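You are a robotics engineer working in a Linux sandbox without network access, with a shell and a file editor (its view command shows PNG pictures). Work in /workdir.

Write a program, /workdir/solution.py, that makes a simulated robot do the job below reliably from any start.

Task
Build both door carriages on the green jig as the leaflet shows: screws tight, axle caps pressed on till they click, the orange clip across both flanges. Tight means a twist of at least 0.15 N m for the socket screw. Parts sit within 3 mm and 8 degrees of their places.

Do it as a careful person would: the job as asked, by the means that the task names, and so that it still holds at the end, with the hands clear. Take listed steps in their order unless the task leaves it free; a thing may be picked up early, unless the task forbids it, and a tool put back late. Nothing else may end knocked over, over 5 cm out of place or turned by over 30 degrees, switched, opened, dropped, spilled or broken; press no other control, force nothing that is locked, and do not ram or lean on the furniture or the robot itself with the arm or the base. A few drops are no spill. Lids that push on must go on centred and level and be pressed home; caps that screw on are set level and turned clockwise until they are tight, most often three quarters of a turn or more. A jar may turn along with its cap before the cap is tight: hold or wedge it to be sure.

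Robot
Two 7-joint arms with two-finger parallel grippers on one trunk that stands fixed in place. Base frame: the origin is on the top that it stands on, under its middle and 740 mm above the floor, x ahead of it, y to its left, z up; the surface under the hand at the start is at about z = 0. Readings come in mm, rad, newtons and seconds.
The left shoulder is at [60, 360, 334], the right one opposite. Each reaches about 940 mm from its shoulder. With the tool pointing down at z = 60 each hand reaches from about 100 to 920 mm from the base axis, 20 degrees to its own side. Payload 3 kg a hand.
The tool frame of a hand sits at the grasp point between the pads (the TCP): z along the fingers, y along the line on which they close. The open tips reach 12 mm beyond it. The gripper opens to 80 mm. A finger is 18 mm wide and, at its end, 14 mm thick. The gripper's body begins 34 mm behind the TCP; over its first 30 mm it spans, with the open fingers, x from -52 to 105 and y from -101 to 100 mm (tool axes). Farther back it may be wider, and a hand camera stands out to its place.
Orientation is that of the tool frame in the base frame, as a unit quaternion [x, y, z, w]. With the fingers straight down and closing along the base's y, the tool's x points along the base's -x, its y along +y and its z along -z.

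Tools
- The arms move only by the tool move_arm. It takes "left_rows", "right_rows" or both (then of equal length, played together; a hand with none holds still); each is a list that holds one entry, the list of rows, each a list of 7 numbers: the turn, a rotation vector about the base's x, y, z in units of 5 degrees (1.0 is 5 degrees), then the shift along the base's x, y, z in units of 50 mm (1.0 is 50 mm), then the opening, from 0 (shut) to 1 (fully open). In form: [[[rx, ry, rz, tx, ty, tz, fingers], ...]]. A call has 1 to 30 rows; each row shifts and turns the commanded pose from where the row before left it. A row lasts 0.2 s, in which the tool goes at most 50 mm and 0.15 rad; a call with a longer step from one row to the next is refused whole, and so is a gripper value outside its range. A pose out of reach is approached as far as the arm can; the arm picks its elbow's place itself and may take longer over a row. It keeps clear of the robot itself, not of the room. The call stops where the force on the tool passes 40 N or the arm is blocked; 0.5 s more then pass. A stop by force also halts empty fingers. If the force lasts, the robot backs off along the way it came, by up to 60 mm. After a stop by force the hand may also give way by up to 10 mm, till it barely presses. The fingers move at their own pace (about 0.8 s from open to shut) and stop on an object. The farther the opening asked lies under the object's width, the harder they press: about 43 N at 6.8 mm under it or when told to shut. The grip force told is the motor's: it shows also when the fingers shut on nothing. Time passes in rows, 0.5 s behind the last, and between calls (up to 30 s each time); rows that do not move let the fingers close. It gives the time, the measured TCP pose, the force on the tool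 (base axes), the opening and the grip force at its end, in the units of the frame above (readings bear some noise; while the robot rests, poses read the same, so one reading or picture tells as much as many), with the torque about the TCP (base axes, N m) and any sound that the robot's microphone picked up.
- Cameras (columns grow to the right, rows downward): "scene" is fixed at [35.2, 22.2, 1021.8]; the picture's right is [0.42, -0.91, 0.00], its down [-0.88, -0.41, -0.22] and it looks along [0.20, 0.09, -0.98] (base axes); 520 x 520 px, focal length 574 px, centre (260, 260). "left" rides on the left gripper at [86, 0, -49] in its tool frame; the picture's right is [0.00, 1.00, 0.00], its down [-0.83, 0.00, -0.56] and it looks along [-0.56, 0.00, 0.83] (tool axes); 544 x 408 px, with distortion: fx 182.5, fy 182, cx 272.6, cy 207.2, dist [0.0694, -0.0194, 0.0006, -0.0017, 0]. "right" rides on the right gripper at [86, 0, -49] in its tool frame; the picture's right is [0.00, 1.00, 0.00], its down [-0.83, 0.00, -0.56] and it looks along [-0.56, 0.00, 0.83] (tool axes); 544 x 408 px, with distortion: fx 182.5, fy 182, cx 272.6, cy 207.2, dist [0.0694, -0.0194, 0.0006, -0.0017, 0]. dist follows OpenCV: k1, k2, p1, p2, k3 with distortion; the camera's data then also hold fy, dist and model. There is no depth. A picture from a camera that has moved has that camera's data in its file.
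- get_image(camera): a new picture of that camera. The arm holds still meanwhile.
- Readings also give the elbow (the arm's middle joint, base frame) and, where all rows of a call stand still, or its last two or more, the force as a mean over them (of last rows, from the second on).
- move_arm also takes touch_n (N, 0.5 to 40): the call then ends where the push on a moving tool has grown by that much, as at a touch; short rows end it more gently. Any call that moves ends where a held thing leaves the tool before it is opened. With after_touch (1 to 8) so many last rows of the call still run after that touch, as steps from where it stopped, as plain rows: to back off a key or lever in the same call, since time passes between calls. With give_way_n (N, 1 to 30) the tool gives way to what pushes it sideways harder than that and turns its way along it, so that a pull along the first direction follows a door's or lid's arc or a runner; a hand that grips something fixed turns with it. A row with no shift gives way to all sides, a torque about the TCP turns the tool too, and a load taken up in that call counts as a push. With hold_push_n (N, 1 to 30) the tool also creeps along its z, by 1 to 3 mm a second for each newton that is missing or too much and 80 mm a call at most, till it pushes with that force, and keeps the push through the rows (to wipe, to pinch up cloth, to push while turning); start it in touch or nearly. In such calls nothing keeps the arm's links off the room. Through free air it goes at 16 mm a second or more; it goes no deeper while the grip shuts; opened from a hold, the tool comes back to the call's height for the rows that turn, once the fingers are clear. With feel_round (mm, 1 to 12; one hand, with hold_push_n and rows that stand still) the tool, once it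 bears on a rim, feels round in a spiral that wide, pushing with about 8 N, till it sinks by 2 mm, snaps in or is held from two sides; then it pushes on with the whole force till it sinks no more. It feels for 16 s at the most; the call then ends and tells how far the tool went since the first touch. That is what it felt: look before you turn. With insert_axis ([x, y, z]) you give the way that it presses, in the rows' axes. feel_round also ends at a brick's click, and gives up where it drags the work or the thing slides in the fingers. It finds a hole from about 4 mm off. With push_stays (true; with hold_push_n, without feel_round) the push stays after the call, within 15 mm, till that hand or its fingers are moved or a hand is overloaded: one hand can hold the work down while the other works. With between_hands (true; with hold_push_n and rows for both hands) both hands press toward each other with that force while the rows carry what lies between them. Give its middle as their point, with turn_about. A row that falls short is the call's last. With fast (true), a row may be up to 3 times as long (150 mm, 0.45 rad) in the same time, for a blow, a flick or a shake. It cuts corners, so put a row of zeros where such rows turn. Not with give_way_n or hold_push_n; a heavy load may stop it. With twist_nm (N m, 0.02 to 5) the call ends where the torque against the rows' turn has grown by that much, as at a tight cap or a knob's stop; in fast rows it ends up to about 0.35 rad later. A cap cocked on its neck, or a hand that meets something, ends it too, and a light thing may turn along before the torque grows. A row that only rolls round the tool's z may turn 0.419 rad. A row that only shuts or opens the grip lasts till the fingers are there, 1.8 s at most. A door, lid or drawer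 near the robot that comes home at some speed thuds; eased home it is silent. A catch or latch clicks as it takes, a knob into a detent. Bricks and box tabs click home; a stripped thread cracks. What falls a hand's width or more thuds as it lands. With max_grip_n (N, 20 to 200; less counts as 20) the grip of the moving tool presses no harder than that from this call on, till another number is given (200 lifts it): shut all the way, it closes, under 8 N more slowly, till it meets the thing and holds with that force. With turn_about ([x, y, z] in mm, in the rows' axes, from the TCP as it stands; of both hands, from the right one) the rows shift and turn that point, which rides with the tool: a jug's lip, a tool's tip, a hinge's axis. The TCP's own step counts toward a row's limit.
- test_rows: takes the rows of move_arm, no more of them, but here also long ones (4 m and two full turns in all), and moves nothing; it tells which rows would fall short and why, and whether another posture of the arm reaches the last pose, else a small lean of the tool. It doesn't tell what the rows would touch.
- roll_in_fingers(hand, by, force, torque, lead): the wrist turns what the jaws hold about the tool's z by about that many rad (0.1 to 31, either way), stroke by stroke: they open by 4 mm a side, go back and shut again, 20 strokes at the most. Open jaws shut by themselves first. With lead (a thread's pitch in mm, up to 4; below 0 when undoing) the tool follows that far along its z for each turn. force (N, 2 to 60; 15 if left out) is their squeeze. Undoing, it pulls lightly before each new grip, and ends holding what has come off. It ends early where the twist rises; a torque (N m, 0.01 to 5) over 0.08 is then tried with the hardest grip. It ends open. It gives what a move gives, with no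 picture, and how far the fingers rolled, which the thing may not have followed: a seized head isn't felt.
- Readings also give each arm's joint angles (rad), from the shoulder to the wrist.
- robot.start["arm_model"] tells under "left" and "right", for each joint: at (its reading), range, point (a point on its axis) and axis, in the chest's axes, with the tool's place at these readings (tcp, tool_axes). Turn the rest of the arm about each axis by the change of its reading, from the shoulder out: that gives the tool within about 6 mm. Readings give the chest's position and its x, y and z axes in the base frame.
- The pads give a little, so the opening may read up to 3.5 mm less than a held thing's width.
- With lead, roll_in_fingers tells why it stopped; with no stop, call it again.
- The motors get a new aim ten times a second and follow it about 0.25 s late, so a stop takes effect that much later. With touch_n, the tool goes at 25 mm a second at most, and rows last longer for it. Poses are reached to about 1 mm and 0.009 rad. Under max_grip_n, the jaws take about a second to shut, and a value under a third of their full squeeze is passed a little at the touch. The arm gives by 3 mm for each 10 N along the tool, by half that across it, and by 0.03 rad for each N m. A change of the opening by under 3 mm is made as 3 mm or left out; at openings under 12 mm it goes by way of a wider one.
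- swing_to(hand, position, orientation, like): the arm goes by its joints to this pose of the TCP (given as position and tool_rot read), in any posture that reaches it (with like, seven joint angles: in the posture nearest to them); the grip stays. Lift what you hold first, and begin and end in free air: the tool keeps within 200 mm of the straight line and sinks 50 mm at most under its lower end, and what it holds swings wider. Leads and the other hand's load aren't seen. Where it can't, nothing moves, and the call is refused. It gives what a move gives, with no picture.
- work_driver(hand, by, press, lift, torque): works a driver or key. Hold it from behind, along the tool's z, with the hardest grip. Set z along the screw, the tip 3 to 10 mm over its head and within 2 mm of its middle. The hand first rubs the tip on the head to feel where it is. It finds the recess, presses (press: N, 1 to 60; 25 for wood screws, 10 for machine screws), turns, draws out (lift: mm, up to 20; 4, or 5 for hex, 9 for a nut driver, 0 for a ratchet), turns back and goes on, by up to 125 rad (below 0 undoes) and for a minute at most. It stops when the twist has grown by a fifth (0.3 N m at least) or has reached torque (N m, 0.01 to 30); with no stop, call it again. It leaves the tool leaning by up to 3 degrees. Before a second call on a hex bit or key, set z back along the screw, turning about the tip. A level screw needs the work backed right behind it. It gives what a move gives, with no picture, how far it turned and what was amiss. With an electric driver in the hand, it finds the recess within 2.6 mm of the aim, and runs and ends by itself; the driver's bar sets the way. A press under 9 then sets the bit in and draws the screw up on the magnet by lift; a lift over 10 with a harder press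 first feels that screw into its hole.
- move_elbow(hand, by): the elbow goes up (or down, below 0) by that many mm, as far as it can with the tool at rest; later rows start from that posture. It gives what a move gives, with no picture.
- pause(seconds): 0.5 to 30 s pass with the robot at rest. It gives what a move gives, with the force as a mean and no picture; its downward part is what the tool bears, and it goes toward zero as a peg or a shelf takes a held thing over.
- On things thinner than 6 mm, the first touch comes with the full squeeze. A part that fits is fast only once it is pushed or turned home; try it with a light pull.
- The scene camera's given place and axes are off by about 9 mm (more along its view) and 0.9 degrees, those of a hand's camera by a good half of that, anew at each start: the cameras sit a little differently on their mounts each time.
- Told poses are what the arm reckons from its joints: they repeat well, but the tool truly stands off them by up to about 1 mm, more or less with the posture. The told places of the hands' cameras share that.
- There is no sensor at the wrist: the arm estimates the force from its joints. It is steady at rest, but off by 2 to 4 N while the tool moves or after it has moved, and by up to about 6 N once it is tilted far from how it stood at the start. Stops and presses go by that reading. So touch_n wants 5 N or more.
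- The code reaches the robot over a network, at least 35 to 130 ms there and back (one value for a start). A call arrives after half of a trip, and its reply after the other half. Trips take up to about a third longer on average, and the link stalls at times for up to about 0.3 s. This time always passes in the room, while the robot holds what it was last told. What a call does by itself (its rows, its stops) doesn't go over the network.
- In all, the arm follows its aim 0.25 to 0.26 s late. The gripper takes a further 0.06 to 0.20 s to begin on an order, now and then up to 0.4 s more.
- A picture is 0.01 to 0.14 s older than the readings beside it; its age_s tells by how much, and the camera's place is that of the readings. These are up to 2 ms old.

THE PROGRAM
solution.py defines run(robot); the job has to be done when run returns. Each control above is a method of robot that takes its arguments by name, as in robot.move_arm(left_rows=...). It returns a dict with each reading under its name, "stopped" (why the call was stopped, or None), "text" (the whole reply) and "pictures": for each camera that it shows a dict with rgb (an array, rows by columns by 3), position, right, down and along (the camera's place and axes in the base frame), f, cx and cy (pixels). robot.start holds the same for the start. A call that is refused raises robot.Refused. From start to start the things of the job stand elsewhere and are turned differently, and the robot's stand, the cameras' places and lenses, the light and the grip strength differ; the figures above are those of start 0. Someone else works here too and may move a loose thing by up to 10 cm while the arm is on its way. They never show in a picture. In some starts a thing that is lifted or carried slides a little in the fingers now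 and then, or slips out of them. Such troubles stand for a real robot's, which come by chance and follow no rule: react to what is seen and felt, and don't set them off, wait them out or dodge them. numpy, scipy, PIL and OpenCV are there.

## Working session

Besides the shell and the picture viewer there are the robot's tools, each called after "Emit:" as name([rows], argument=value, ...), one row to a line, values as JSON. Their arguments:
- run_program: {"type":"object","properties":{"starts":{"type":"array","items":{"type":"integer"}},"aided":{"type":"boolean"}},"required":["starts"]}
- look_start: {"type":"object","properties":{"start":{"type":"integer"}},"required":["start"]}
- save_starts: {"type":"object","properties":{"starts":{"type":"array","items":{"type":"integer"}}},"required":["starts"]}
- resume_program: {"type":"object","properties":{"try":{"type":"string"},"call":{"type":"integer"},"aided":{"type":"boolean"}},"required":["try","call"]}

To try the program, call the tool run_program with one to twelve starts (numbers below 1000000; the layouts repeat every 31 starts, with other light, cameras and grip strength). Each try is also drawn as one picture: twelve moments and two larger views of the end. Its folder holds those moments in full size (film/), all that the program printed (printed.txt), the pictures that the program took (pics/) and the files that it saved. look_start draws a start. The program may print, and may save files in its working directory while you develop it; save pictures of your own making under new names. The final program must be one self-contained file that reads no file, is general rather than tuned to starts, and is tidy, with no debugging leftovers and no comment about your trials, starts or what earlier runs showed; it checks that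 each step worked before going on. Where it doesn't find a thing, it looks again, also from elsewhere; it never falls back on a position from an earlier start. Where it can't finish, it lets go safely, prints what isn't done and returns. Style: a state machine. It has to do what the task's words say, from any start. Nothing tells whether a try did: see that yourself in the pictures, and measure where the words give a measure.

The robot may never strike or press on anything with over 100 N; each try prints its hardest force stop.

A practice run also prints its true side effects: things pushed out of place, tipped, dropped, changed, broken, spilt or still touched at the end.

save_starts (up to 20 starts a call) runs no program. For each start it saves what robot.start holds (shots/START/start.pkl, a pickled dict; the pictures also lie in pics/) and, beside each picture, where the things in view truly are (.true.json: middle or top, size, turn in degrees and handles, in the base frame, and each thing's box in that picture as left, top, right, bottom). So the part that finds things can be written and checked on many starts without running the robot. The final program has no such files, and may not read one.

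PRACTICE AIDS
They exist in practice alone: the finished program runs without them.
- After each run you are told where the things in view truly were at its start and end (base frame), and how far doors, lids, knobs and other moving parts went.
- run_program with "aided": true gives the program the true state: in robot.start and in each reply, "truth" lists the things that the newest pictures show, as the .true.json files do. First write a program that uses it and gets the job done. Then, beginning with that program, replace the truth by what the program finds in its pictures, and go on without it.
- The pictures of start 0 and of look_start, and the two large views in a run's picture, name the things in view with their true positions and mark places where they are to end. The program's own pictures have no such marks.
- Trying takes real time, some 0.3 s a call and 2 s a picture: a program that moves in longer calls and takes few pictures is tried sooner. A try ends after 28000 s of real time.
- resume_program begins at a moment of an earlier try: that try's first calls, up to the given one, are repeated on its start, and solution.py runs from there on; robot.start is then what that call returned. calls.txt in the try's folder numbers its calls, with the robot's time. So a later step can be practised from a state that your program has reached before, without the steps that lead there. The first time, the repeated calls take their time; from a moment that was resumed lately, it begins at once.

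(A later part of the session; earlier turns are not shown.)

View /workdir/tmp/a.png

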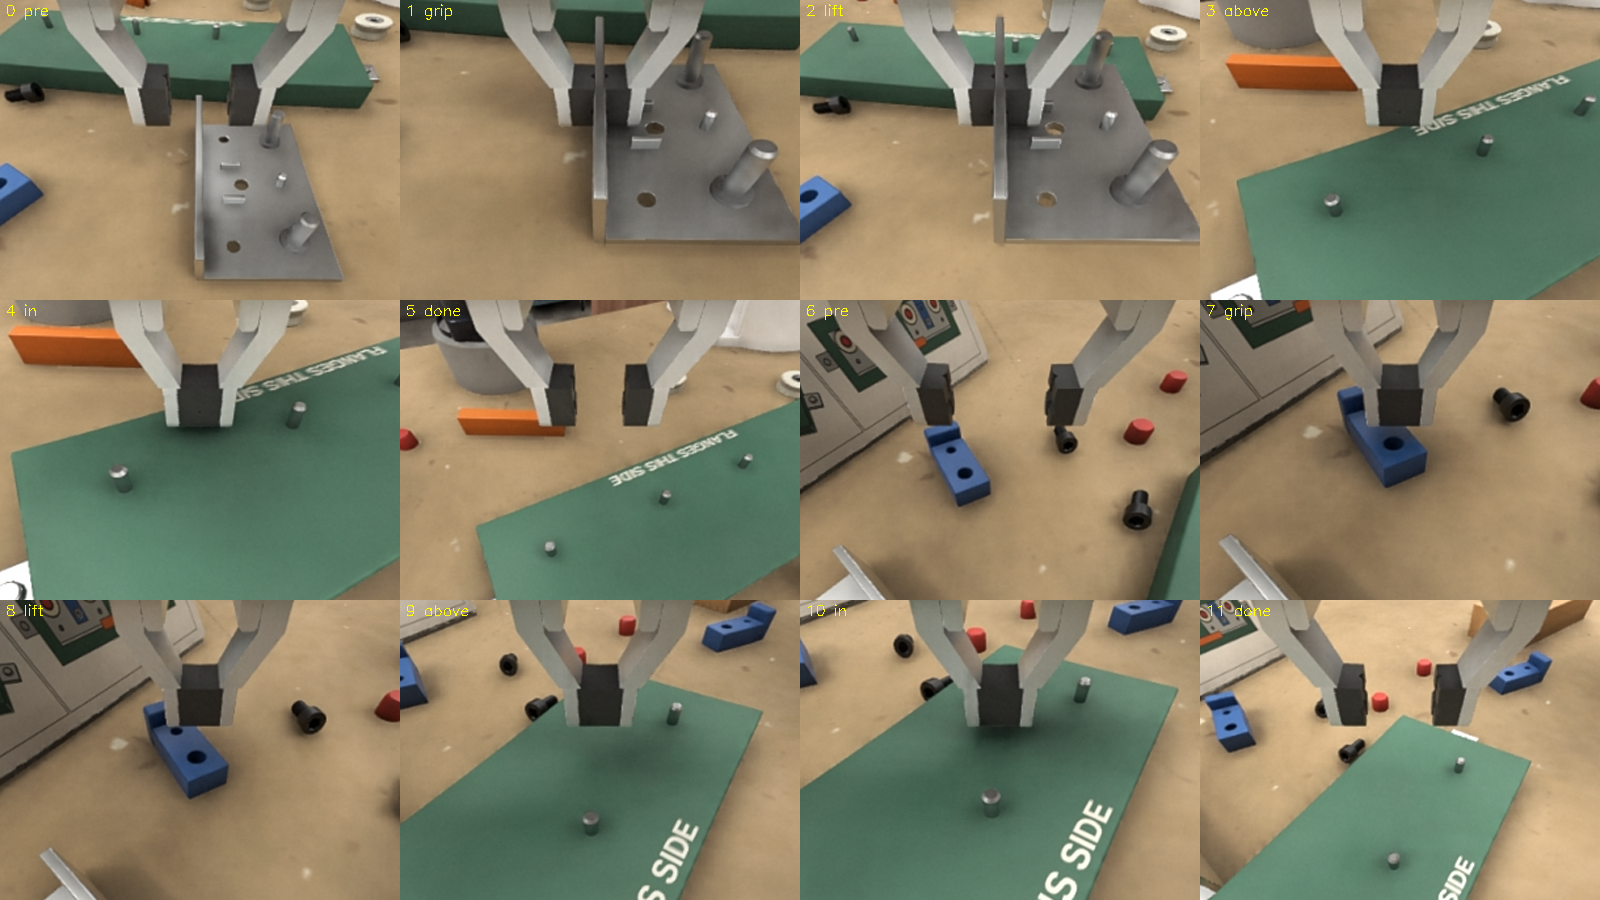

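```bash
cd /workdir; ls; ls dev runs shots; wc -l dev/*.py; cat dev/base1.py
```

```text
dev
pics
runs
shots
solution.py
start0
tmp
dev:
__pycache__
base0.py
base1.py
cal0.py
cam0.py
fit0.py
fit1.py
kin0.py
meas0.py
mont.py

runs:
002_start1
003_start0
004_start0
005_start0
006_start0
007_start0
008_start0

shots:
0
1
10
11
2
3
4
5
6
7
8
9
   31 dev/base0.py
   58 dev/base1.py
   73 dev/cal0.py
   31 dev/cam0.py
  101 dev/fit0.py
   14 dev/fit1.py
   18 dev/kin0.py
   27 dev/meas0.py
   10 dev/mont.py
  363 total
import numpy as np, pickle, time, os, sys
from scipy.spatial.transform import Rotation as Rot
LOG=[]
def down(yaw=0.0, pitch=0.0):
    return Rot.from_euler('z',yaw,degrees=True)*Rot.from_euler('y',pitch,degrees=True)*Rot.from_quat([0,1,0,0])
class A:
    def __init__(s,robot,h,op=None):
        s.r=robot; s.h=h; s.last=robot.start
        if h+'_position' not in s.last: s.last=robot.pause(seconds=0.5)
        s.op=s.last[h+'_opening'] if op is None else op; s.sync()
    def pose(s):
        return np.array(s.last[s.h+'_position'],float), Rot.from_quat(s.last[s.h+'_tool_rot'])
    def sync(s): s.p,s.R=s.pose()
    def rep(s,tag):
        l=s.last;h=s.h; p,R=s.pose()
        extra=[x for x in l['text'].split('\n') if not x.startswith(('left_','right_','chest','clock','right joints','left joints'))]; extra=[e[:90] for e in extra if not e.startswith(('stops so far','hardest press'))]
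        print(f"{l['clock']:6.1f} {tag}: aim",np.round(s.p,1),'at',l[h+'_position'],'dR',np.round(np.degrees((R*s.R.inv()).as_rotvec()),2),'F',l[h+'_wrist_force'],'T',l[h+'_wrist_torque'],'op',l[h+'_opening'],l[h+'_finger_force'],extra)
    def go(s,p=None,rot=None,op=None,step=45,hold=0,rstep=0.14,tag='go',press=False,**kw):
        if p is None: p=s.p
        if rot is None: rot=s.R
        if op is not None: s.op=op
        d=np.array(p,float)-s.p; rv=(rot*s.R.inv()).as_rotvec()
        n=max(1,int(np.ceil(max(np.linalg.norm(d)/step,np.linalg.norm(rv)/rstep))))
        o=min(1,max(0,s.op/80))
        rows=[list(np.degrees(rv)/5/n)+list(d/50/n)+[o]]*n+[[0]*6+[o]]*hold
        s.p=np.array(p,float); s.R=rot
        for k in range(0,len(rows),30):
            s.last=s.r.move_arm(**{s.h+'_rows':[rows[k:k+30]]},**kw)
            s.rep(tag)
            if s.last['stopped']: s.sync(); break
        if np.linalg.norm(s.pose()[0]-s.p)>3 and not press: print('   SHORT',s.last[s.h+'_joint angles']); s.sync()
        if 'hold_push_n' in kw or 'give_way_n' in kw: s.sync()
        return s.last
    def test(s,p,rot):
        d=np.array(p,float)-s.p; rv=(rot*s.R.inv()).as_rotvec()
        t=time.time(); o=s.r.test_rows(**{s.h+'_rows':[[list(np.degrees(rv)/5)+list(d/50)+[1]]]}); print('TEST',p,round(time.time()-t,2),o); return o
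    def rel(s,d,**kw): return s.go(s.p+np.array(d),**kw)
    def pic(s,tag='',c=None):
        c=c or s.h
        o=s.r.get_image(camera=c)
        LOG.append((tag,c,o,s.last)); pickle.dump(LOG,open('log.pkl','wb'))
        return o
def truth(o,name):
    for t in o['truth']:
        if t['name']==name: print('   ',name,t['centre'],t['yaw'],t['tilt'])
sys.path.insert(0,'/workdir/dev')
from kin0 import Kin
def ik(a,p,R,j7=None):
    st=pickle.load(open('/workdir/shots/0/start.pkl','rb')); k=Kin(st['arm_model'][a.h],np.array(st['chest position'])); sg=1 if a.h=='right' else -1
    az=np.arctan2(p[1]-k.pt[0][1],p[0]-60); x=R.as_matrix()[:,1]; yaw=np.arctan2(-x[0],x[1]); j=sg*(az-yaw); j=(j+0.785+np.pi)%(2*np.pi)-np.pi-0.785
    q=np.array([sg*az,.4,0,2.2,0,.7,j])
    for _ in range(200):
        M,P,Ax=k.fk(q); J=np.vstack([np.cross(Ax,M[:3,3]-P).T/1000,Ax.T]); e=np.r_[(p-M[:3,3])/1000,Rot.from_matrix(R.as_matrix()@M[:3,:3].T).as_rotvec()]
        Ji=J.T@np.linalg.inv(J@J.T+1e-4*np.eye(6)); q=np.clip(q+0.3*(Ji@e+(np.eye(7)-Ji@J)@(-q*[0,0,1,0,.3,0,0])),k.rng[:,0],k.rng[:,1])
    return q
def swing(a,p,R):
    q=ik(a,np.array(p,float),R); t=time.time()
    a.last=a.r.swing_to(hand=a.h,position=[float(x) for x in p],orientation=R.as_quat().tolist(),like=q.tolist()); a.p=np.array(p,float);a.R=R; a.rep('swing %.1fs'%(time.time()-t)); print('    q',q.round(2),a.last[a.h+'_joint angles'])
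```

```bash
cd /workdir; cat dev/cam0.py dev/cal0.py dev/kin0.py
```

```text
import numpy as np, cv2, pickle
from scipy.spatial.transform import Rotation as Rot
from scipy.optimize import least_squares
class View:
    def __init__(s,pic,corr=None):
        s.rgb=pic['rgb']; s.p0=np.array(pic['position'],float)
        M=np.array([pic['right'],pic['down'],pic['along']],float).T
        u,_,vt=np.linalg.svd(M); s.R0=u@vt
        s.K=np.array([[pic['f'],0,pic['cx']],[0,pic.get('fy',pic['f']),pic['cy']],[0,0,1.]])
        s.dist=np.array(pic.get('dist',np.zeros(5)),float)
        s.set(np.zeros(6) if corr is None else corr)
    def set(s,c):
        s.R=s.R0@Rot.from_rotvec(c[3:6]*1e-2).as_matrix(); s.p=s.p0+s.R0@c[:3]
    def proj(s,P):
        Q=(np.asarray(P,float)-s.p)@s.R
        z=np.maximum(Q[...,2],1e-3); x=Q[...,0]/z; y=Q[...,1]/z
        r2=x*x+y*y; bad=r2>4.2; r2=np.minimum(r2,4.2); k1,k2,p1,p2,k3=s.dist
        g=1+r2*(k1+r2*(k2+r2*k3))
        u=x*g+2*p1*x*y+p2*(r2+2*x*x); v=y*g+p1*(r2+2*y*y)+2*p2*x*y
        return np.stack([u*s.K[0,0]+s.K[0,2],v*s.K[1,1]+s.K[1,2]],-1)
    def norm(s,uv):
        n=cv2.undistortPointsIter(np.asarray(uv,np.float64).reshape(-1,1,2),s.K,s.dist,None,None,(3,40,1e-6)).reshape(-1,2)
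        return np.c_[n,np.ones(len(n))]
    def hit(s,uv,z=0.0):
        d=s.norm(uv)@s.R.T
        return s.p+d*((z-s.p[2])/d[:,2])[:,None]
    def ortho(s,x0,x1,y0,y1,res,z=0.0,img=None,interp=cv2.INTER_CUBIC):
        xs=np.arange(x0,x1,res); ys=np.arange(y0,y1,res)
        X,Y=np.meshgrid(xs,ys,indexing='ij')
        uv=s.proj(np.stack([X,Y,np.full_like(X,z,dtype=float)],-1)).astype(np.float32)
        return cv2.remap(s.rgb if img is None else img,uv[...,0],uv[...,1],interp)
import sys; sys.path.insert(0,'/workdir/dev')
from cam0 import *
L=pickle.load(open('runs/004_start0/log.pkl','rb'))
V=[View(l[2]['pictures'][l[1]]) for l in L if l[1]=='right']
st=np.array([v.rgb for v in V]).astype(np.float32)
sd=st.mean(3).std(0)
mask=np.ones((408,544),np.uint8)*255
mask[380:]=0
cv2.fillPoly(mask,[np.array([[160,268],[205,268],[205,320],[175,345],[150,408],[55,408]]),np.array([[338,268],[385,268],[490,408],[395,408],[370,345],[338,320]])],0)
cv2.imwrite('tmp/a.png',np.hstack([st.mean(0)[...,::-1]*(0.5+0.5*(mask[...,None]>0)),V[0].rgb[...,::-1]]))
X0,X1,Y0,Y1=60,500,-300,450
def hp(v):
    g=np.log(v.rgb.astype(np.float32).mean(2)+5)
    o=v.ortho(X0,X1,Y0,Y1,1.0,0,g)
    m=v.ortho(X0,X1,Y0,Y1,1.0,0,mask,cv2.INTER_NEAREST)>0
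    c=v.ortho(X0,X1,Y0,Y1,1.0,0).astype(np.float32)+1
    c=cv2.GaussianBlur(c,(0,0),3)
    ch=c/c.sum(2,keepdims=True); med=np.median(ch[m],0)
    m&=np.abs(ch-med).sum(2)<0.06
    X,Y=np.meshgrid(np.arange(X0,X1),np.arange(Y0,Y1),indexing='ij')
    Q=(np.stack([X,Y,0*X],-1)-v.p)@v.R
    m&=(Q[...,2]**1.5/np.sqrt(v.p[2]))/182<2.2
    m=cv2.erode(m.astype(np.uint8),np.ones((21,21)))
    return cv2.GaussianBlur(o,(0,0),1.2)-cv2.GaussianBlur(o,(0,0),5),m
def matches(rad):
    H=[hp(v) for v in V]; out=[]
    for i in range(len(V)):
        pts=cv2.goodFeaturesToTrack(H[i][0],60,0.03,12,mask=H[i][1],blockSize=7)
        if pts is None: continue
        for c,r in pts[:,0].astype(int):
            T=H[i][0][r-10:r+11,c-10:c+11]
            if T.shape!=(21,21): continue
            for j in range(i+1,len(V)):
                if not H[j][1][r,c]: continue
                k=10+rad
                S=H[j][0][max(r-k,0):r+k+1,max(c-k,0):c+k+1]
                if S.shape!=(2*k+1,2*k+1): continue
                n=cv2.matchTemplate(S,T,cv2.TM_CCOEFF_NORMED)
                a,b=np.unravel_index(n.argmax(),n.shape)
                if n[a,b]<0.85 or not(0<a<2*rad and 0<b<2*rad): continue
                da=0.5*(n[a-1,b]-n[a+1,b])/(n[a-1,b]-2*n[a,b]+n[a+1,b]); db=0.5*(n[a,b-1]-n[a,b+1])/(n[a,b-1]-2*n[a,b]+n[a,b+1])
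                A=[X0+r,Y0+c,0]; B=[X0+r+a+da-rad,Y0+c+b+db-rad,0]
                out.append((i,j,*V[i].proj(A),*V[j].proj(B)))
    return np.array(out)
def solve(M,free_z=True,per=False,c0=None,intr=False):
    I=M[:,0].astype(int);J=M[:,1].astype(int)
    na=V[0].norm(M[:,2:4]); nb=V[0].norm(M[:,4:6])
    R0=np.array([v.R0 for v in V]);P0=np.array([v.p0 for v in V])
    K0=V[0].K.copy()
    def f(c):
        a,b=na,nb
        if intr:
            V[0].K=K0.copy();V[0].K[0,0]*=1+c[7]/100;V[0].K[1,1]*=1+c[7]/100;V[0].K[0,2]+=c[8];V[0].K[1,2]+=c[9]
            a=V[0].norm(M[:,2:4]); b=V[0].norm(M[:,4:6]);V[0].K=K0
        R=R0@Rot.from_rotvec(c[3:6]*1e-2).as_matrix(); P=P0+R0@c[:3]
        ex=[]
        if per:
            e=c[10:].reshape(-1,6); R=Rot.from_rotvec(e[:,3:]*1e-2).as_matrix()@R; P=P+e[:,:3]; ex=(e/[.6,.6,.6,.15,.15,.15]).ravel()*0.3
        z=c[6] if free_z else 0
        d=np.einsum('nij,nj->ni',R[I],a); A=P[I]+d*((z-P[I,2])/d[:,2])[:,None]
        d=np.einsum('nij,nj->ni',R[J],b); B=P[J]+d*((z-P[J,2])/d[:,2])[:,None]
        return np.r_[(A-B)[:,:2].ravel(),ex]
    x=np.zeros(10+(6*len(V) if per else 0))
    if c0 is not None: x[:10]=c0[:10]
    r=least_squares(f,x,loss='soft_l1',f_scale=0.4)
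    e=np.linalg.norm(r.fun[:2*len(M)].reshape(-1,2),axis=1)
    print(len(M),np.round(r.x[:10],2),'med',np.median(e).round(3),np.percentile(e,90).round(3))
    return r.x
M=matches(18); c=solve(M)
for v in V: v.set(c)
M=matches(5); c=solve(M); solve(M,False); solve(M,True,False,c,True); ci=solve(M,True,True,c,True); cp=solve(M,True,True,c)
print(np.round(cp[10:].reshape(-1,6),2))
pickle.dump((c,cp,ci),open('tmp/cal0.pkl','wb'))
import numpy as np, pickle
from scipy.spatial.transform import Rotation as Rot
class Kin:
    def __init__(s,m,chest):
        s.at=np.array(m['at']); s.rng=np.array(m['range']); s.pt=np.array(m['point'])+chest; s.ax=np.array(m['axis']); s.ax/=np.linalg.norm(s.ax,axis=1,keepdims=True)
        s.tool=np.eye(4); s.tool[:3,:3]=Rot.from_matrix(np.array(m['tool_axes']).T).as_matrix(); s.tool[:3,3]=np.array(m['tcp'])+chest
    def fk(s,q):
        Rs=Rot.from_rotvec(s.ax*(q-s.at)[:,None]).as_matrix(); R=np.eye(3);t=np.zeros(3);P=[];A=[]
        for k in range(7):
            P.append(R@s.pt[k]+t);A.append(R@s.ax[k]); t=t+R@(s.pt[k]-Rs[k]@s.pt[k]); R=R@Rs[k]
        M=np.eye(4);M[:3,:3]=R;M[:3,3]=t
        return M@s.tool,np.array(P),np.array(A)
if __name__=='__main__':
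    s=pickle.load(open('shots/0/start.pkl','rb')); k=Kin(s['arm_model']['right'],np.array(s['chest position']))
    for l in pickle.load(open('runs/004_start0/log.pkl','rb'))[:33]:
        o=l[3]; q=np.array(o['right_joint angles']); M,P,A=k.fk(q)
        R=Rot.from_quat(o['right_tool_rot']); e=(R*Rot.from_quat([0,1,0,0]).inv()).as_euler('ZYX',degrees=True)
        print(np.round(o['right_position']),np.round(e[:2]),q.round(2),np.round(M[:3,3]-o['right_position'],1),np.round(P[3]-o['right_elbow']))
```

```bash
cd /workdir; cat dev/fit0.py; cat dev/fit1.py; cat tmp/sph.py; cat solution.py
```

```text
import sys; sys.path.insert(0,'/workdir/dev')
from cam0 import *
def T(p=(0,0,0),yaw=0.0,R=None):
    M=np.eye(4); M[:3,:3]=Rot.from_euler('z',yaw,degrees=True).as_matrix() if R is None else R; M[:3,3]=p; return M
def ap(M,P): return np.asarray(P,float)@M[:3,:3].T+M[:3,3]
class Box:
    def __init__(s,lo,hi): s.lo=np.array(lo,float); s.hi=np.array(hi,float)
    def edges(s,c,step,N=None):
        P=[];D=[]
        for a in range(3):
            b,d=(a+1)%3,(a+2)%3
            for i in (0,1):
                for j in (0,1):
                    vb=(s.lo,s.hi)[i][b]; vd=(s.lo,s.hi)[j][d]
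                    n=N or 12
                    p=np.zeros((n,3)); p[:,a]=s.lo[a]+(np.arange(n)+.5)/n*(s.hi[a]-s.lo[a]); p[:,b]=vb;p[:,d]=vd
                    P.append(p);D.append(np.tile(np.eye(3)[a],(n,1)))
        return np.vstack(P),np.vstack(D)
    def cuts(s,P,c):
        d=c-P; d=np.where(np.abs(d)<1e-9,1e-9,d)
        t0=(s.lo+.05-P)/d;t1=(s.hi-.05-P)/d
        a=np.minimum(t0,t1).max(1);b=np.maximum(t0,t1).min(1)
        return (a<b)&(b>0)&(a<1)
class Cyl:
    def __init__(s,x,y,r,z0,z1,solid=True): s.c=np.array([x,y]);s.r=r;s.z=(z0,z1);s.solid=solid
    def edges(s,c,step):
        a=np.arange(20)/20*2*np.pi; P=[];D=[]
        for z in (s.z if s.solid else s.z[1:]):
            P.append(np.c_[s.c[0]+s.r*np.cos(a),s.c[1]+s.r*np.sin(a),np.full(20,z)]);D.append(np.c_[-np.sin(a),np.cos(a),0*a])
        if s.solid:
            v=c[:2]-s.c; d=np.linalg.norm(v); b=np.arctan2(v[1],v[0]); h=np.arccos(min(s.r/d,1))
            for t in (b+h,b-h):
                z=s.z[0]+(np.arange(6)+.5)/6*(s.z[1]-s.z[0])
                P.append(np.c_[np.full(6,s.c[0]+s.r*np.cos(t)),np.full(6,s.c[1]+s.r*np.sin(t)),z]);D.append(np.tile([0,0,1.],(6,1)))
        return np.vstack(P),np.vstack(D)
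    def cuts(s,P,c):
        if not s.solid: return np.zeros(len(P),bool)
        d=c-P; o=P[:,:2]-s.c; A=(d[:,:2]**2).sum(1)+1e-12;B=(o*d[:,:2]).sum(1);C=(o*o).sum(1)-(s.r-.05)**2
        q=B*B-A*C; r=np.sqrt(np.maximum(q,0)); dz=np.where(np.abs(d[:,2])<1e-9,1e-9,d[:,2])
        t0=(s.z[0]+.05-P[:,2])/dz;t1=(s.z[1]-.05-P[:,2])/dz
        a=np.maximum((-B-r)/A,np.minimum(t0,t1));b=np.minimum((-B+r)/A,np.maximum(t0,t1))
        return (q>0)&(a<b)&(b>0)&(a<1)
mask=np.ones((408,544),np.uint8); mask[380:]=0
cv2.fillPoly(mask,[np.array([[160,268],[205,268],[205,320],[175,345],[150,408],[55,408]]),np.array([[338,268],[385,268],[490,408],[395,408],[370,345],[338,320]])],0)
def samples(model,M,v):
    c=ap(np.linalg.inv(M),v.p); E=[s.edges(c,2) for s in model]
    P=np.vstack([e[0] for e in E]);D=np.vstack([e[1] for e in E]); vis=np.ones(len(P),bool)
    for s in model: vis&=~s.cuts(P,c)
    return ap(M,P),D@M[:3,:3].T,vis
def search(v,P,D,vis,rad):
    u=v.proj(P);t=v.proj(P+0.1*D)-u;t/=np.linalg.norm(t,axis=1,keepdims=True)+1e-9;n=np.c_[-t[:,1],t[:,0]]
    vis=vis&(u[:,0]>4)&(u[:,0]<540)&(u[:,1]>4)&(u[:,1]<404)
    vis[vis]=mask[u[vis,1].astype(int),u[vis,0].astype(int)]>0
    o=np.arange(-rad-.5,rad+.51,.25); q=(u[:,None]+o[None,:,None]*n[:,None]).astype(np.float32)
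    I=cv2.remap(v.rgb.astype(np.float32),q[...,0],q[...,1],cv2.INTER_CUBIC)
    g=np.linalg.norm(I[:,4:]-I[:,:-4],axis=2); o=o[2:-2]
    k=(g*np.exp(-.5*(o/rad)**2)).argmax(1); 
    for _ in range(4):
        i=np.arange(len(k)); up=np.minimum(k+1,len(o)-1);dn=np.maximum(k-1,0)
        k=np.where(g[i,up]>g[i,k],up,np.where(g[i,dn]>g[i,k],dn,k))
    vis&=(k>0)&(k<len(o)-1)&(g[i,k]>10)
    return u+o[k][:,None]*n,n,vis
def fitdims(make,x0,views,fixed=(),rads=(4,3,2,1.5,1.5),shift=0.4):
    names=list(x0); x=np.array([x0[k] for k in names]+[0]*(3*len(views)),float); x00=x.copy()
    w=np.array([30 if k in fixed else 0.05 for k in names]+[0.3/shift]*(3*len(views)))
    for rad in rads:
        def S(x):
            m,M=make(**dict(zip(names,x))); out=[]
            for i,v in enumerate(views):
                M2=M.copy();M2[:3,3]+=x[len(names)+3*i:len(names)+3*i+3]; out.append(samples(m,M2,v))
            return out
        obs=[search(v,*s,rad) for v,s in zip(views,S(x))]
        def f(x): return np.concatenate([((v.proj(s[0])-q)*n).sum(1)[ok] for v,s,(q,n,ok) in zip(views,S(x),obs)]+[(x-x00)*w])
        r=least_squares(f,x,loss='cauchy',f_scale=0.4,max_nfev=8,diff_step=None,x_scale=1.0); x=r.x
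    print({k:round(float(a),2) for k,a in zip(names,x)},np.median(np.abs(r.fun)).round(2))
    return S(x)
def show(views,SS,half,fn,cols=4,out=400):
    ims=[]
    for v,(P,D,vis) in zip(views,SS):
        c=(P.min(0)+P.max(0))/2;u=v.proj(c); s=out/(2*half*182/np.linalg.norm(v.p-c))
        M=np.array([[-s,0,out/2+s*u[0]],[0,-s,out/2+s*u[1]]])
        im=cv2.warpAffine(v.rgb,M,(out,out),flags=cv2.INTER_CUBIC)[...,::-1].copy()
        for q in np.clip(v.proj(P[vis])@M[:,:2].T+M[:,2],-9,9999): cv2.circle(im,(int(q[0]),int(q[1])),1,(0,255,0),-1)
        ims.append(im)
    while len(ims)%cols: ims.append(0*ims[0])
    im=np.vstack([np.hstack(ims[i:i+cols]) for i in range(0,len(ims),cols)])
    if fn: cv2.imwrite(fn,im)
    return im
if __name__=='__main__':
    from meas0 import V
    def br(x,y,yaw,L,W,t,H,ft,ax,ay,ar,ah,cr,ch,hx,hy,hr,sy,sr,py,pr,ph,rx,rw,ry0,ry1,rh):
        return [Box((-L/2,-W/2+ft,0),(L/2,W/2,t)),Box((-L/2,-W/2,0),(L/2,-W/2+ft,H))]+[Cyl(s*ax,ay,ar,ch,ah) for s in(-1,1)]+[Cyl(s*ax,ay,cr,t,ch) for s in(-1,1)]+[Cyl(s*hx,hy,hr,0,t,False) for s in(-1,1)]+[Cyl(0,sy,sr,0,t,False),Cyl(0,py,pr,t,ph)]+[Box((s*rx-rw,ry0,t),(s*rx+rw,ry1,rh)) for s in(-1,1)],T((x,y,0),yaw)
    vs=[V[k] for k in (13,14,15,16,17,9,10,12)]
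    a=show(vs,fitdims(br,dict(x=403.7,y=148.7,yaw=7,L=112,W=67,t=3,H=26,ft=3,ax=37,ay=14.5,ar=4,ah=22,cr=6.5,ch=4,hx=40,hy=-15.3,hr=3.3,sy=-7.3,sr=4,py=14.5,pr=2.2,ph=10,rx=12.5,rw=1,ry0=-19,ry1=-7,rh=7),vs),70,None)
    def bl(x,y,yaw,W,L,h,lw,ll,H,sy,sr,py,pr):
        return [Box((-W/2,-L/2,0),(W/2,L/2-ll,h)),Box((-lw/2,L/2-ll,0),(lw/2,L/2,H)),Cyl(0,sy,sr,0,h,False),Cyl(0,py,pr,0,h,False)],T((x,y,0),yaw)
    vs=[V[k] for k in (18,19,20,17)]
    b=show(vs,fitdims(bl,dict(x=440,y=8,yaw=-119,W=21,L=51,h=12,lw=22,ll=8,H=22,sy=-13,sr=4.5,py=9,pr=3),vs),35,None)
    cv2.imwrite('tmp/a.png',np.vstack([a,b]))
    from meas0 import lo
    cv2.imwrite('tmp/b.png',np.vstack([lo(V[k],(275,80),-90,20,360,130,0.3) for k in (0,10)]))
from fit0 import *
from meas0 import V
def jig(x,y,yaw,L,W,H,p1,p2,py,pr,ph):
    return [Box((-L/2,-W/2,0),(L/2,W/2,H))]+[Cyl(p,py,pr,H,ph) for p in(-p2,-p1,p1,p2)],T((x,y,0),yaw)
vs=[V[k] for k in (1,2,3,4,5,6,7,8,9,10,11,12)]
SS=fitdims(jig,dict(x=265,y=79,yaw=-90,L=300,W=105,H=18,p1=35,p2=115,py=-13.5,pr=2.7,ph=26),vs,rads=(3,2,1.5))
a=show(vs[8:],SS[8:],110,None)
def wh(x,y,r,H,br,mr): return [Cyl(0,0,r,0,H),Cyl(0,0,br,0,H,False),Cyl(0,0,mr,0,H,False)],T((x,y,0))
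vs=[V[k] for k in (26,27,28,12)]
b=show(vs,fitdims(wh,dict(x=185,y=267,r=17,H=12,br=4.4,mr=8),vs),28,None)
def sc(x,y,yaw,z,tilt,hr,hh,sr): return [Cyl(0,0,hr,13-hh,13),Cyl(0,0,sr,-13,13-hh)],T((x,y,z),R=(Rot.from_euler('z',yaw,degrees=True)*Rot.from_euler('y',tilt,degrees=True)).as_matrix())
vs=[V[k] for k in (22,23,19,10)]
c=show(vs,fitdims(sc,dict(x=336,y=-25,yaw=92,z=5.3,tilt=79,hr=6.5,hh=8,sr=4),vs),22,None)
cv2.imwrite('tmp/a.png',np.vstack([a,b,c]))
import sys; sys.path.insert(0,'dev')
from kin0 import *
from cam0 import *
def spheres(k,q,side):
    M,P,A=k.fk(q); S=[]
    def seg(a,b,r,n):
        for t in np.linspace(0,1,n): S.append((*(a+(b-a)*t),r))
    sh,el,wr=P[0],P[3],P[4]; fore=A[4]*np.sign(A[4]@(wr-el))
    seg(sh-[0,0,280],sh-[0,0,60],68,4); seg(sh-62*A[1],sh+62*A[1],62,3); seg(sh,P[2],60,5); seg(el-58*A[3],el+58*A[3],58,3)
    seg(wr-384*fore,wr-220*fore,58,3); seg(wr-190*fore+50*A[5],wr-50*fore+90*A[5],42,4); seg(wr-0*A[5],wr+80*A[5],52,3)
    t=lambda *p: M[:3,:3]@np.array(p,float)+M[:3,3]
    seg(t(0,0,-240),t(0,0,-130),48,4); seg(t(86,0,-49),t(86,0,-49),20,1); seg(t(0,-75,-60),t(0,75,-60),28,5); seg(t(60,0,-125),t(60,0,-125),28,1)
    return np.array(S)
ims=[]
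for i in (2,9,10,7):
    s=pickle.load(open(f'shots/{i}/start.pkl','rb')); v=View(s['pictures']['scene']); im=cv2.resize(v.rgb[...,::-1],None,fx=1.5,fy=1.5)
    for h in ('left','right'):
        k=Kin(s['arm_model'][h],np.array(s['chest position']))
        for x in spheres(k,np.array(s[h+'_joint angles']),h):
            d=(x[:3]-v.p)@v.R[:,2]
            if d>100: cv2.circle(im,tuple((v.proj(x[:3])*1.5).astype(int).tolist()),int(1.5*x[3]*v.K[0,0]/d),(0,0,255) if h=='left' else (255,0,0),1)
    ims.append(im)
cv2.imwrite('tmp/a.png',np.vstack([np.hstack(ims[:2]),np.hstack(ims[2:])]))
import numpy as np, pickle, time, os, sys
from scipy.spatial.transform import Rotation as Rot
LOG=[]
def down(yaw=0.0, pitch=0.0):
    return Rot.from_euler('z',yaw,degrees=True)*Rot.from_euler('y',pitch,degrees=True)*Rot.from_quat([0,1,0,0])
class A:
    def __init__(s,robot,h,op=None):
        s.r=robot; s.h=h; s.last=robot.start
        if h+'_position' not in s.last: s.last=robot.pause(seconds=0.5)
        s.op=s.last[h+'_opening'] if op is None else op; s.sync()
    def pose(s):
        return np.array(s.last[s.h+'_position'],float), Rot.from_quat(s.last[s.h+'_tool_rot'])
    def sync(s): s.p,s.R=s.pose()
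    def rep(s,tag):
        l=s.last;h=s.h; p,R=s.pose()
        extra=[x for x in l['text'].split('\n') if not x.startswith(('left_','right_','chest','clock','right joints','left joints'))]; extra=[e[:90] for e in extra if not e.startswith(('stops so far','hardest press'))]
        print(f"{l['clock']:6.1f} {tag}: aim",np.round(s.p,1),'at',l[h+'_position'],'dR',np.round(np.degrees((R*s.R.inv()).as_rotvec()),2),'F',l[h+'_wrist_force'],'T',l[h+'_wrist_torque'],'op',l[h+'_opening'],l[h+'_finger_force'],extra)
    def go(s,p=None,rot=None,op=None,step=45,hold=0,rstep=0.14,tag='go',press=False,**kw):
        if p is None: p=s.p
        if rot is None: rot=s.R
        if op is not None: s.op=op
        d=np.array(p,float)-s.p; rv=(rot*s.R.inv()).as_rotvec()
        n=max(1,int(np.ceil(max(np.linalg.norm(d)/step,np.linalg.norm(rv)/rstep))))
        o=min(1,max(0,s.op/80))
        rows=[list(np.degrees(rv)/5/n)+list(d/50/n)+[o]]*n+[[0]*6+[o]]*hold
        s.p=np.array(p,float); s.R=rot
        for k in range(0,len(rows),30):
            s.last=s.r.move_arm(**{s.h+'_rows':[rows[k:k+30]]},**kw)
            s.rep(tag)
            if s.last['stopped']: s.sync(); break
        if np.linalg.norm(s.pose()[0]-s.p)>3 and not press: print('   SHORT',s.last[s.h+'_joint angles']); s.sync()
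        if 'hold_push_n' in kw or 'give_way_n' in kw: s.sync()
        return s.last
    def test(s,p,rot):
        d=np.array(p,float)-s.p; rv=(rot*s.R.inv()).as_rotvec()
        t=time.time(); o=s.r.test_rows(**{s.h+'_rows':[[list(np.degrees(rv)/5)+list(d/50)+[1]]]}); print('TEST',p,round(time.time()-t,2),o); return o
    def rel(s,d,**kw): return s.go(s.p+np.array(d),**kw)
    def pic(s,tag='',c=None):
        c=c or s.h
        o=s.r.get_image(camera=c)
        LOG.append((tag,c,o,s.last)); pickle.dump(LOG,open('log.pkl','wb'))
        return o
def truth(o,name):
    for t in o['truth']:
        if t['name']==name: print('   ',name,t['centre'],t['yaw'],t['tilt'])
sys.path.insert(0,'/workdir/dev')
from kin0 import Kin
def ik(a,p,R,j7=None):
    st=pickle.load(open('/workdir/shots/0/start.pkl','rb')); k=Kin(st['arm_model'][a.h],np.array(st['chest position'])); sg=1 if a.h=='right' else -1
    az=np.arctan2(p[1]-k.pt[0][1],p[0]-60); x=R.as_matrix()[:,1]; yaw=np.arctan2(-x[0],x[1]); j=sg*(az-yaw); j=(j+0.785+np.pi)%(2*np.pi)-np.pi-0.785
    q=np.array([sg*az,.4,0,2.2,0,.7,j])
    for _ in range(200):
        M,P,Ax=k.fk(q); J=np.vstack([np.cross(Ax,M[:3,3]-P).T/1000,Ax.T]); e=np.r_[(p-M[:3,3])/1000,Rot.from_matrix(R.as_matrix()@M[:3,:3].T).as_rotvec()]
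        Ji=J.T@np.linalg.inv(J@J.T+1e-4*np.eye(6)); q=np.clip(q+0.3*(Ji@e+(np.eye(7)-Ji@J)@(-q*[0,0,1,0,.3,0,0])),k.rng[:,0],k.rng[:,1])
    return q
def swing(a,p,R):
    q=ik(a,np.array(p,float),R); t=time.time()
    a.last=a.r.swing_to(hand=a.h,position=[float(x) for x in p],orientation=R.as_quat().tolist(),like=q.tolist()); a.p=np.array(p,float);a.R=R; a.rep('swing %.1fs'%(time.time()-t)); print('    q',q.round(2),a.last[a.h+'_joint angles'])
J=np.array([265.0,79.25])
def onjig(b,x,y): return J+[1+y,-(b+x)]
def run(robot):
    a=A(robot,'right')
    a.go([400,-50,250])
    yaw=6.5; c=np.array([403.4,148.1]); ey=np.array([-np.sin(np.radians(yaw)),np.cos(np.radians(yaw))])
    g=c-31.7*ey
    swing(a,[*g,150],down(yaw+180))
    a.go([*g,60],op=25,hold=1); truth(a.pic('pre'),'roller bracket')
    a.go([*g,21],step=20,hold=1)
    a.go(op=0,tag='grip'); a.pic('grip')
    a.go([*g,70],step=20,hold=1);truth(a.pic('lift'),'roller bracket')
    t=onjig(75,0,-31.7)
    a.go([*t,70],down(90),hold=1)
    a.go([*t,21+18+14],hold=1);a.pic('above')
    a.go([*t,21+18-3],step=2,touch_n=8,tag='TOUCH')
    a.go(hold=2);truth(a.pic('in'),'roller bracket')
    a.go(op=20)
    a.rel([0,0,60]);truth(a.pic('done'),'roller bracket')
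    # block
    g=np.array([439.3,7.4])
    a.go([*g,60],down(-119+90),op=40,hold=1); truth(a.pic('pre'),'anti-jump block')
    a.go([*g,17],step=20,hold=1)
    a.go(op=0,tag='grip'); a.pic('grip')
    a.go([*g,80],step=20,hold=1);truth(a.pic('lift'),'anti-jump block')
    t=onjig(75,0,7)
    a.go([*t,80],down(0),hold=1)
    a.go([*t,17+22+10],hold=1);a.pic('above')
    a.go([*t,17+22-3],step=2,touch_n=8,tag='TOUCH')
    a.go(hold=2);truth(a.pic('in'),'anti-jump block')
    a.go(op=28)
    a.rel([0,0,50]);truth(a.pic('done'),'anti-jump block')
```

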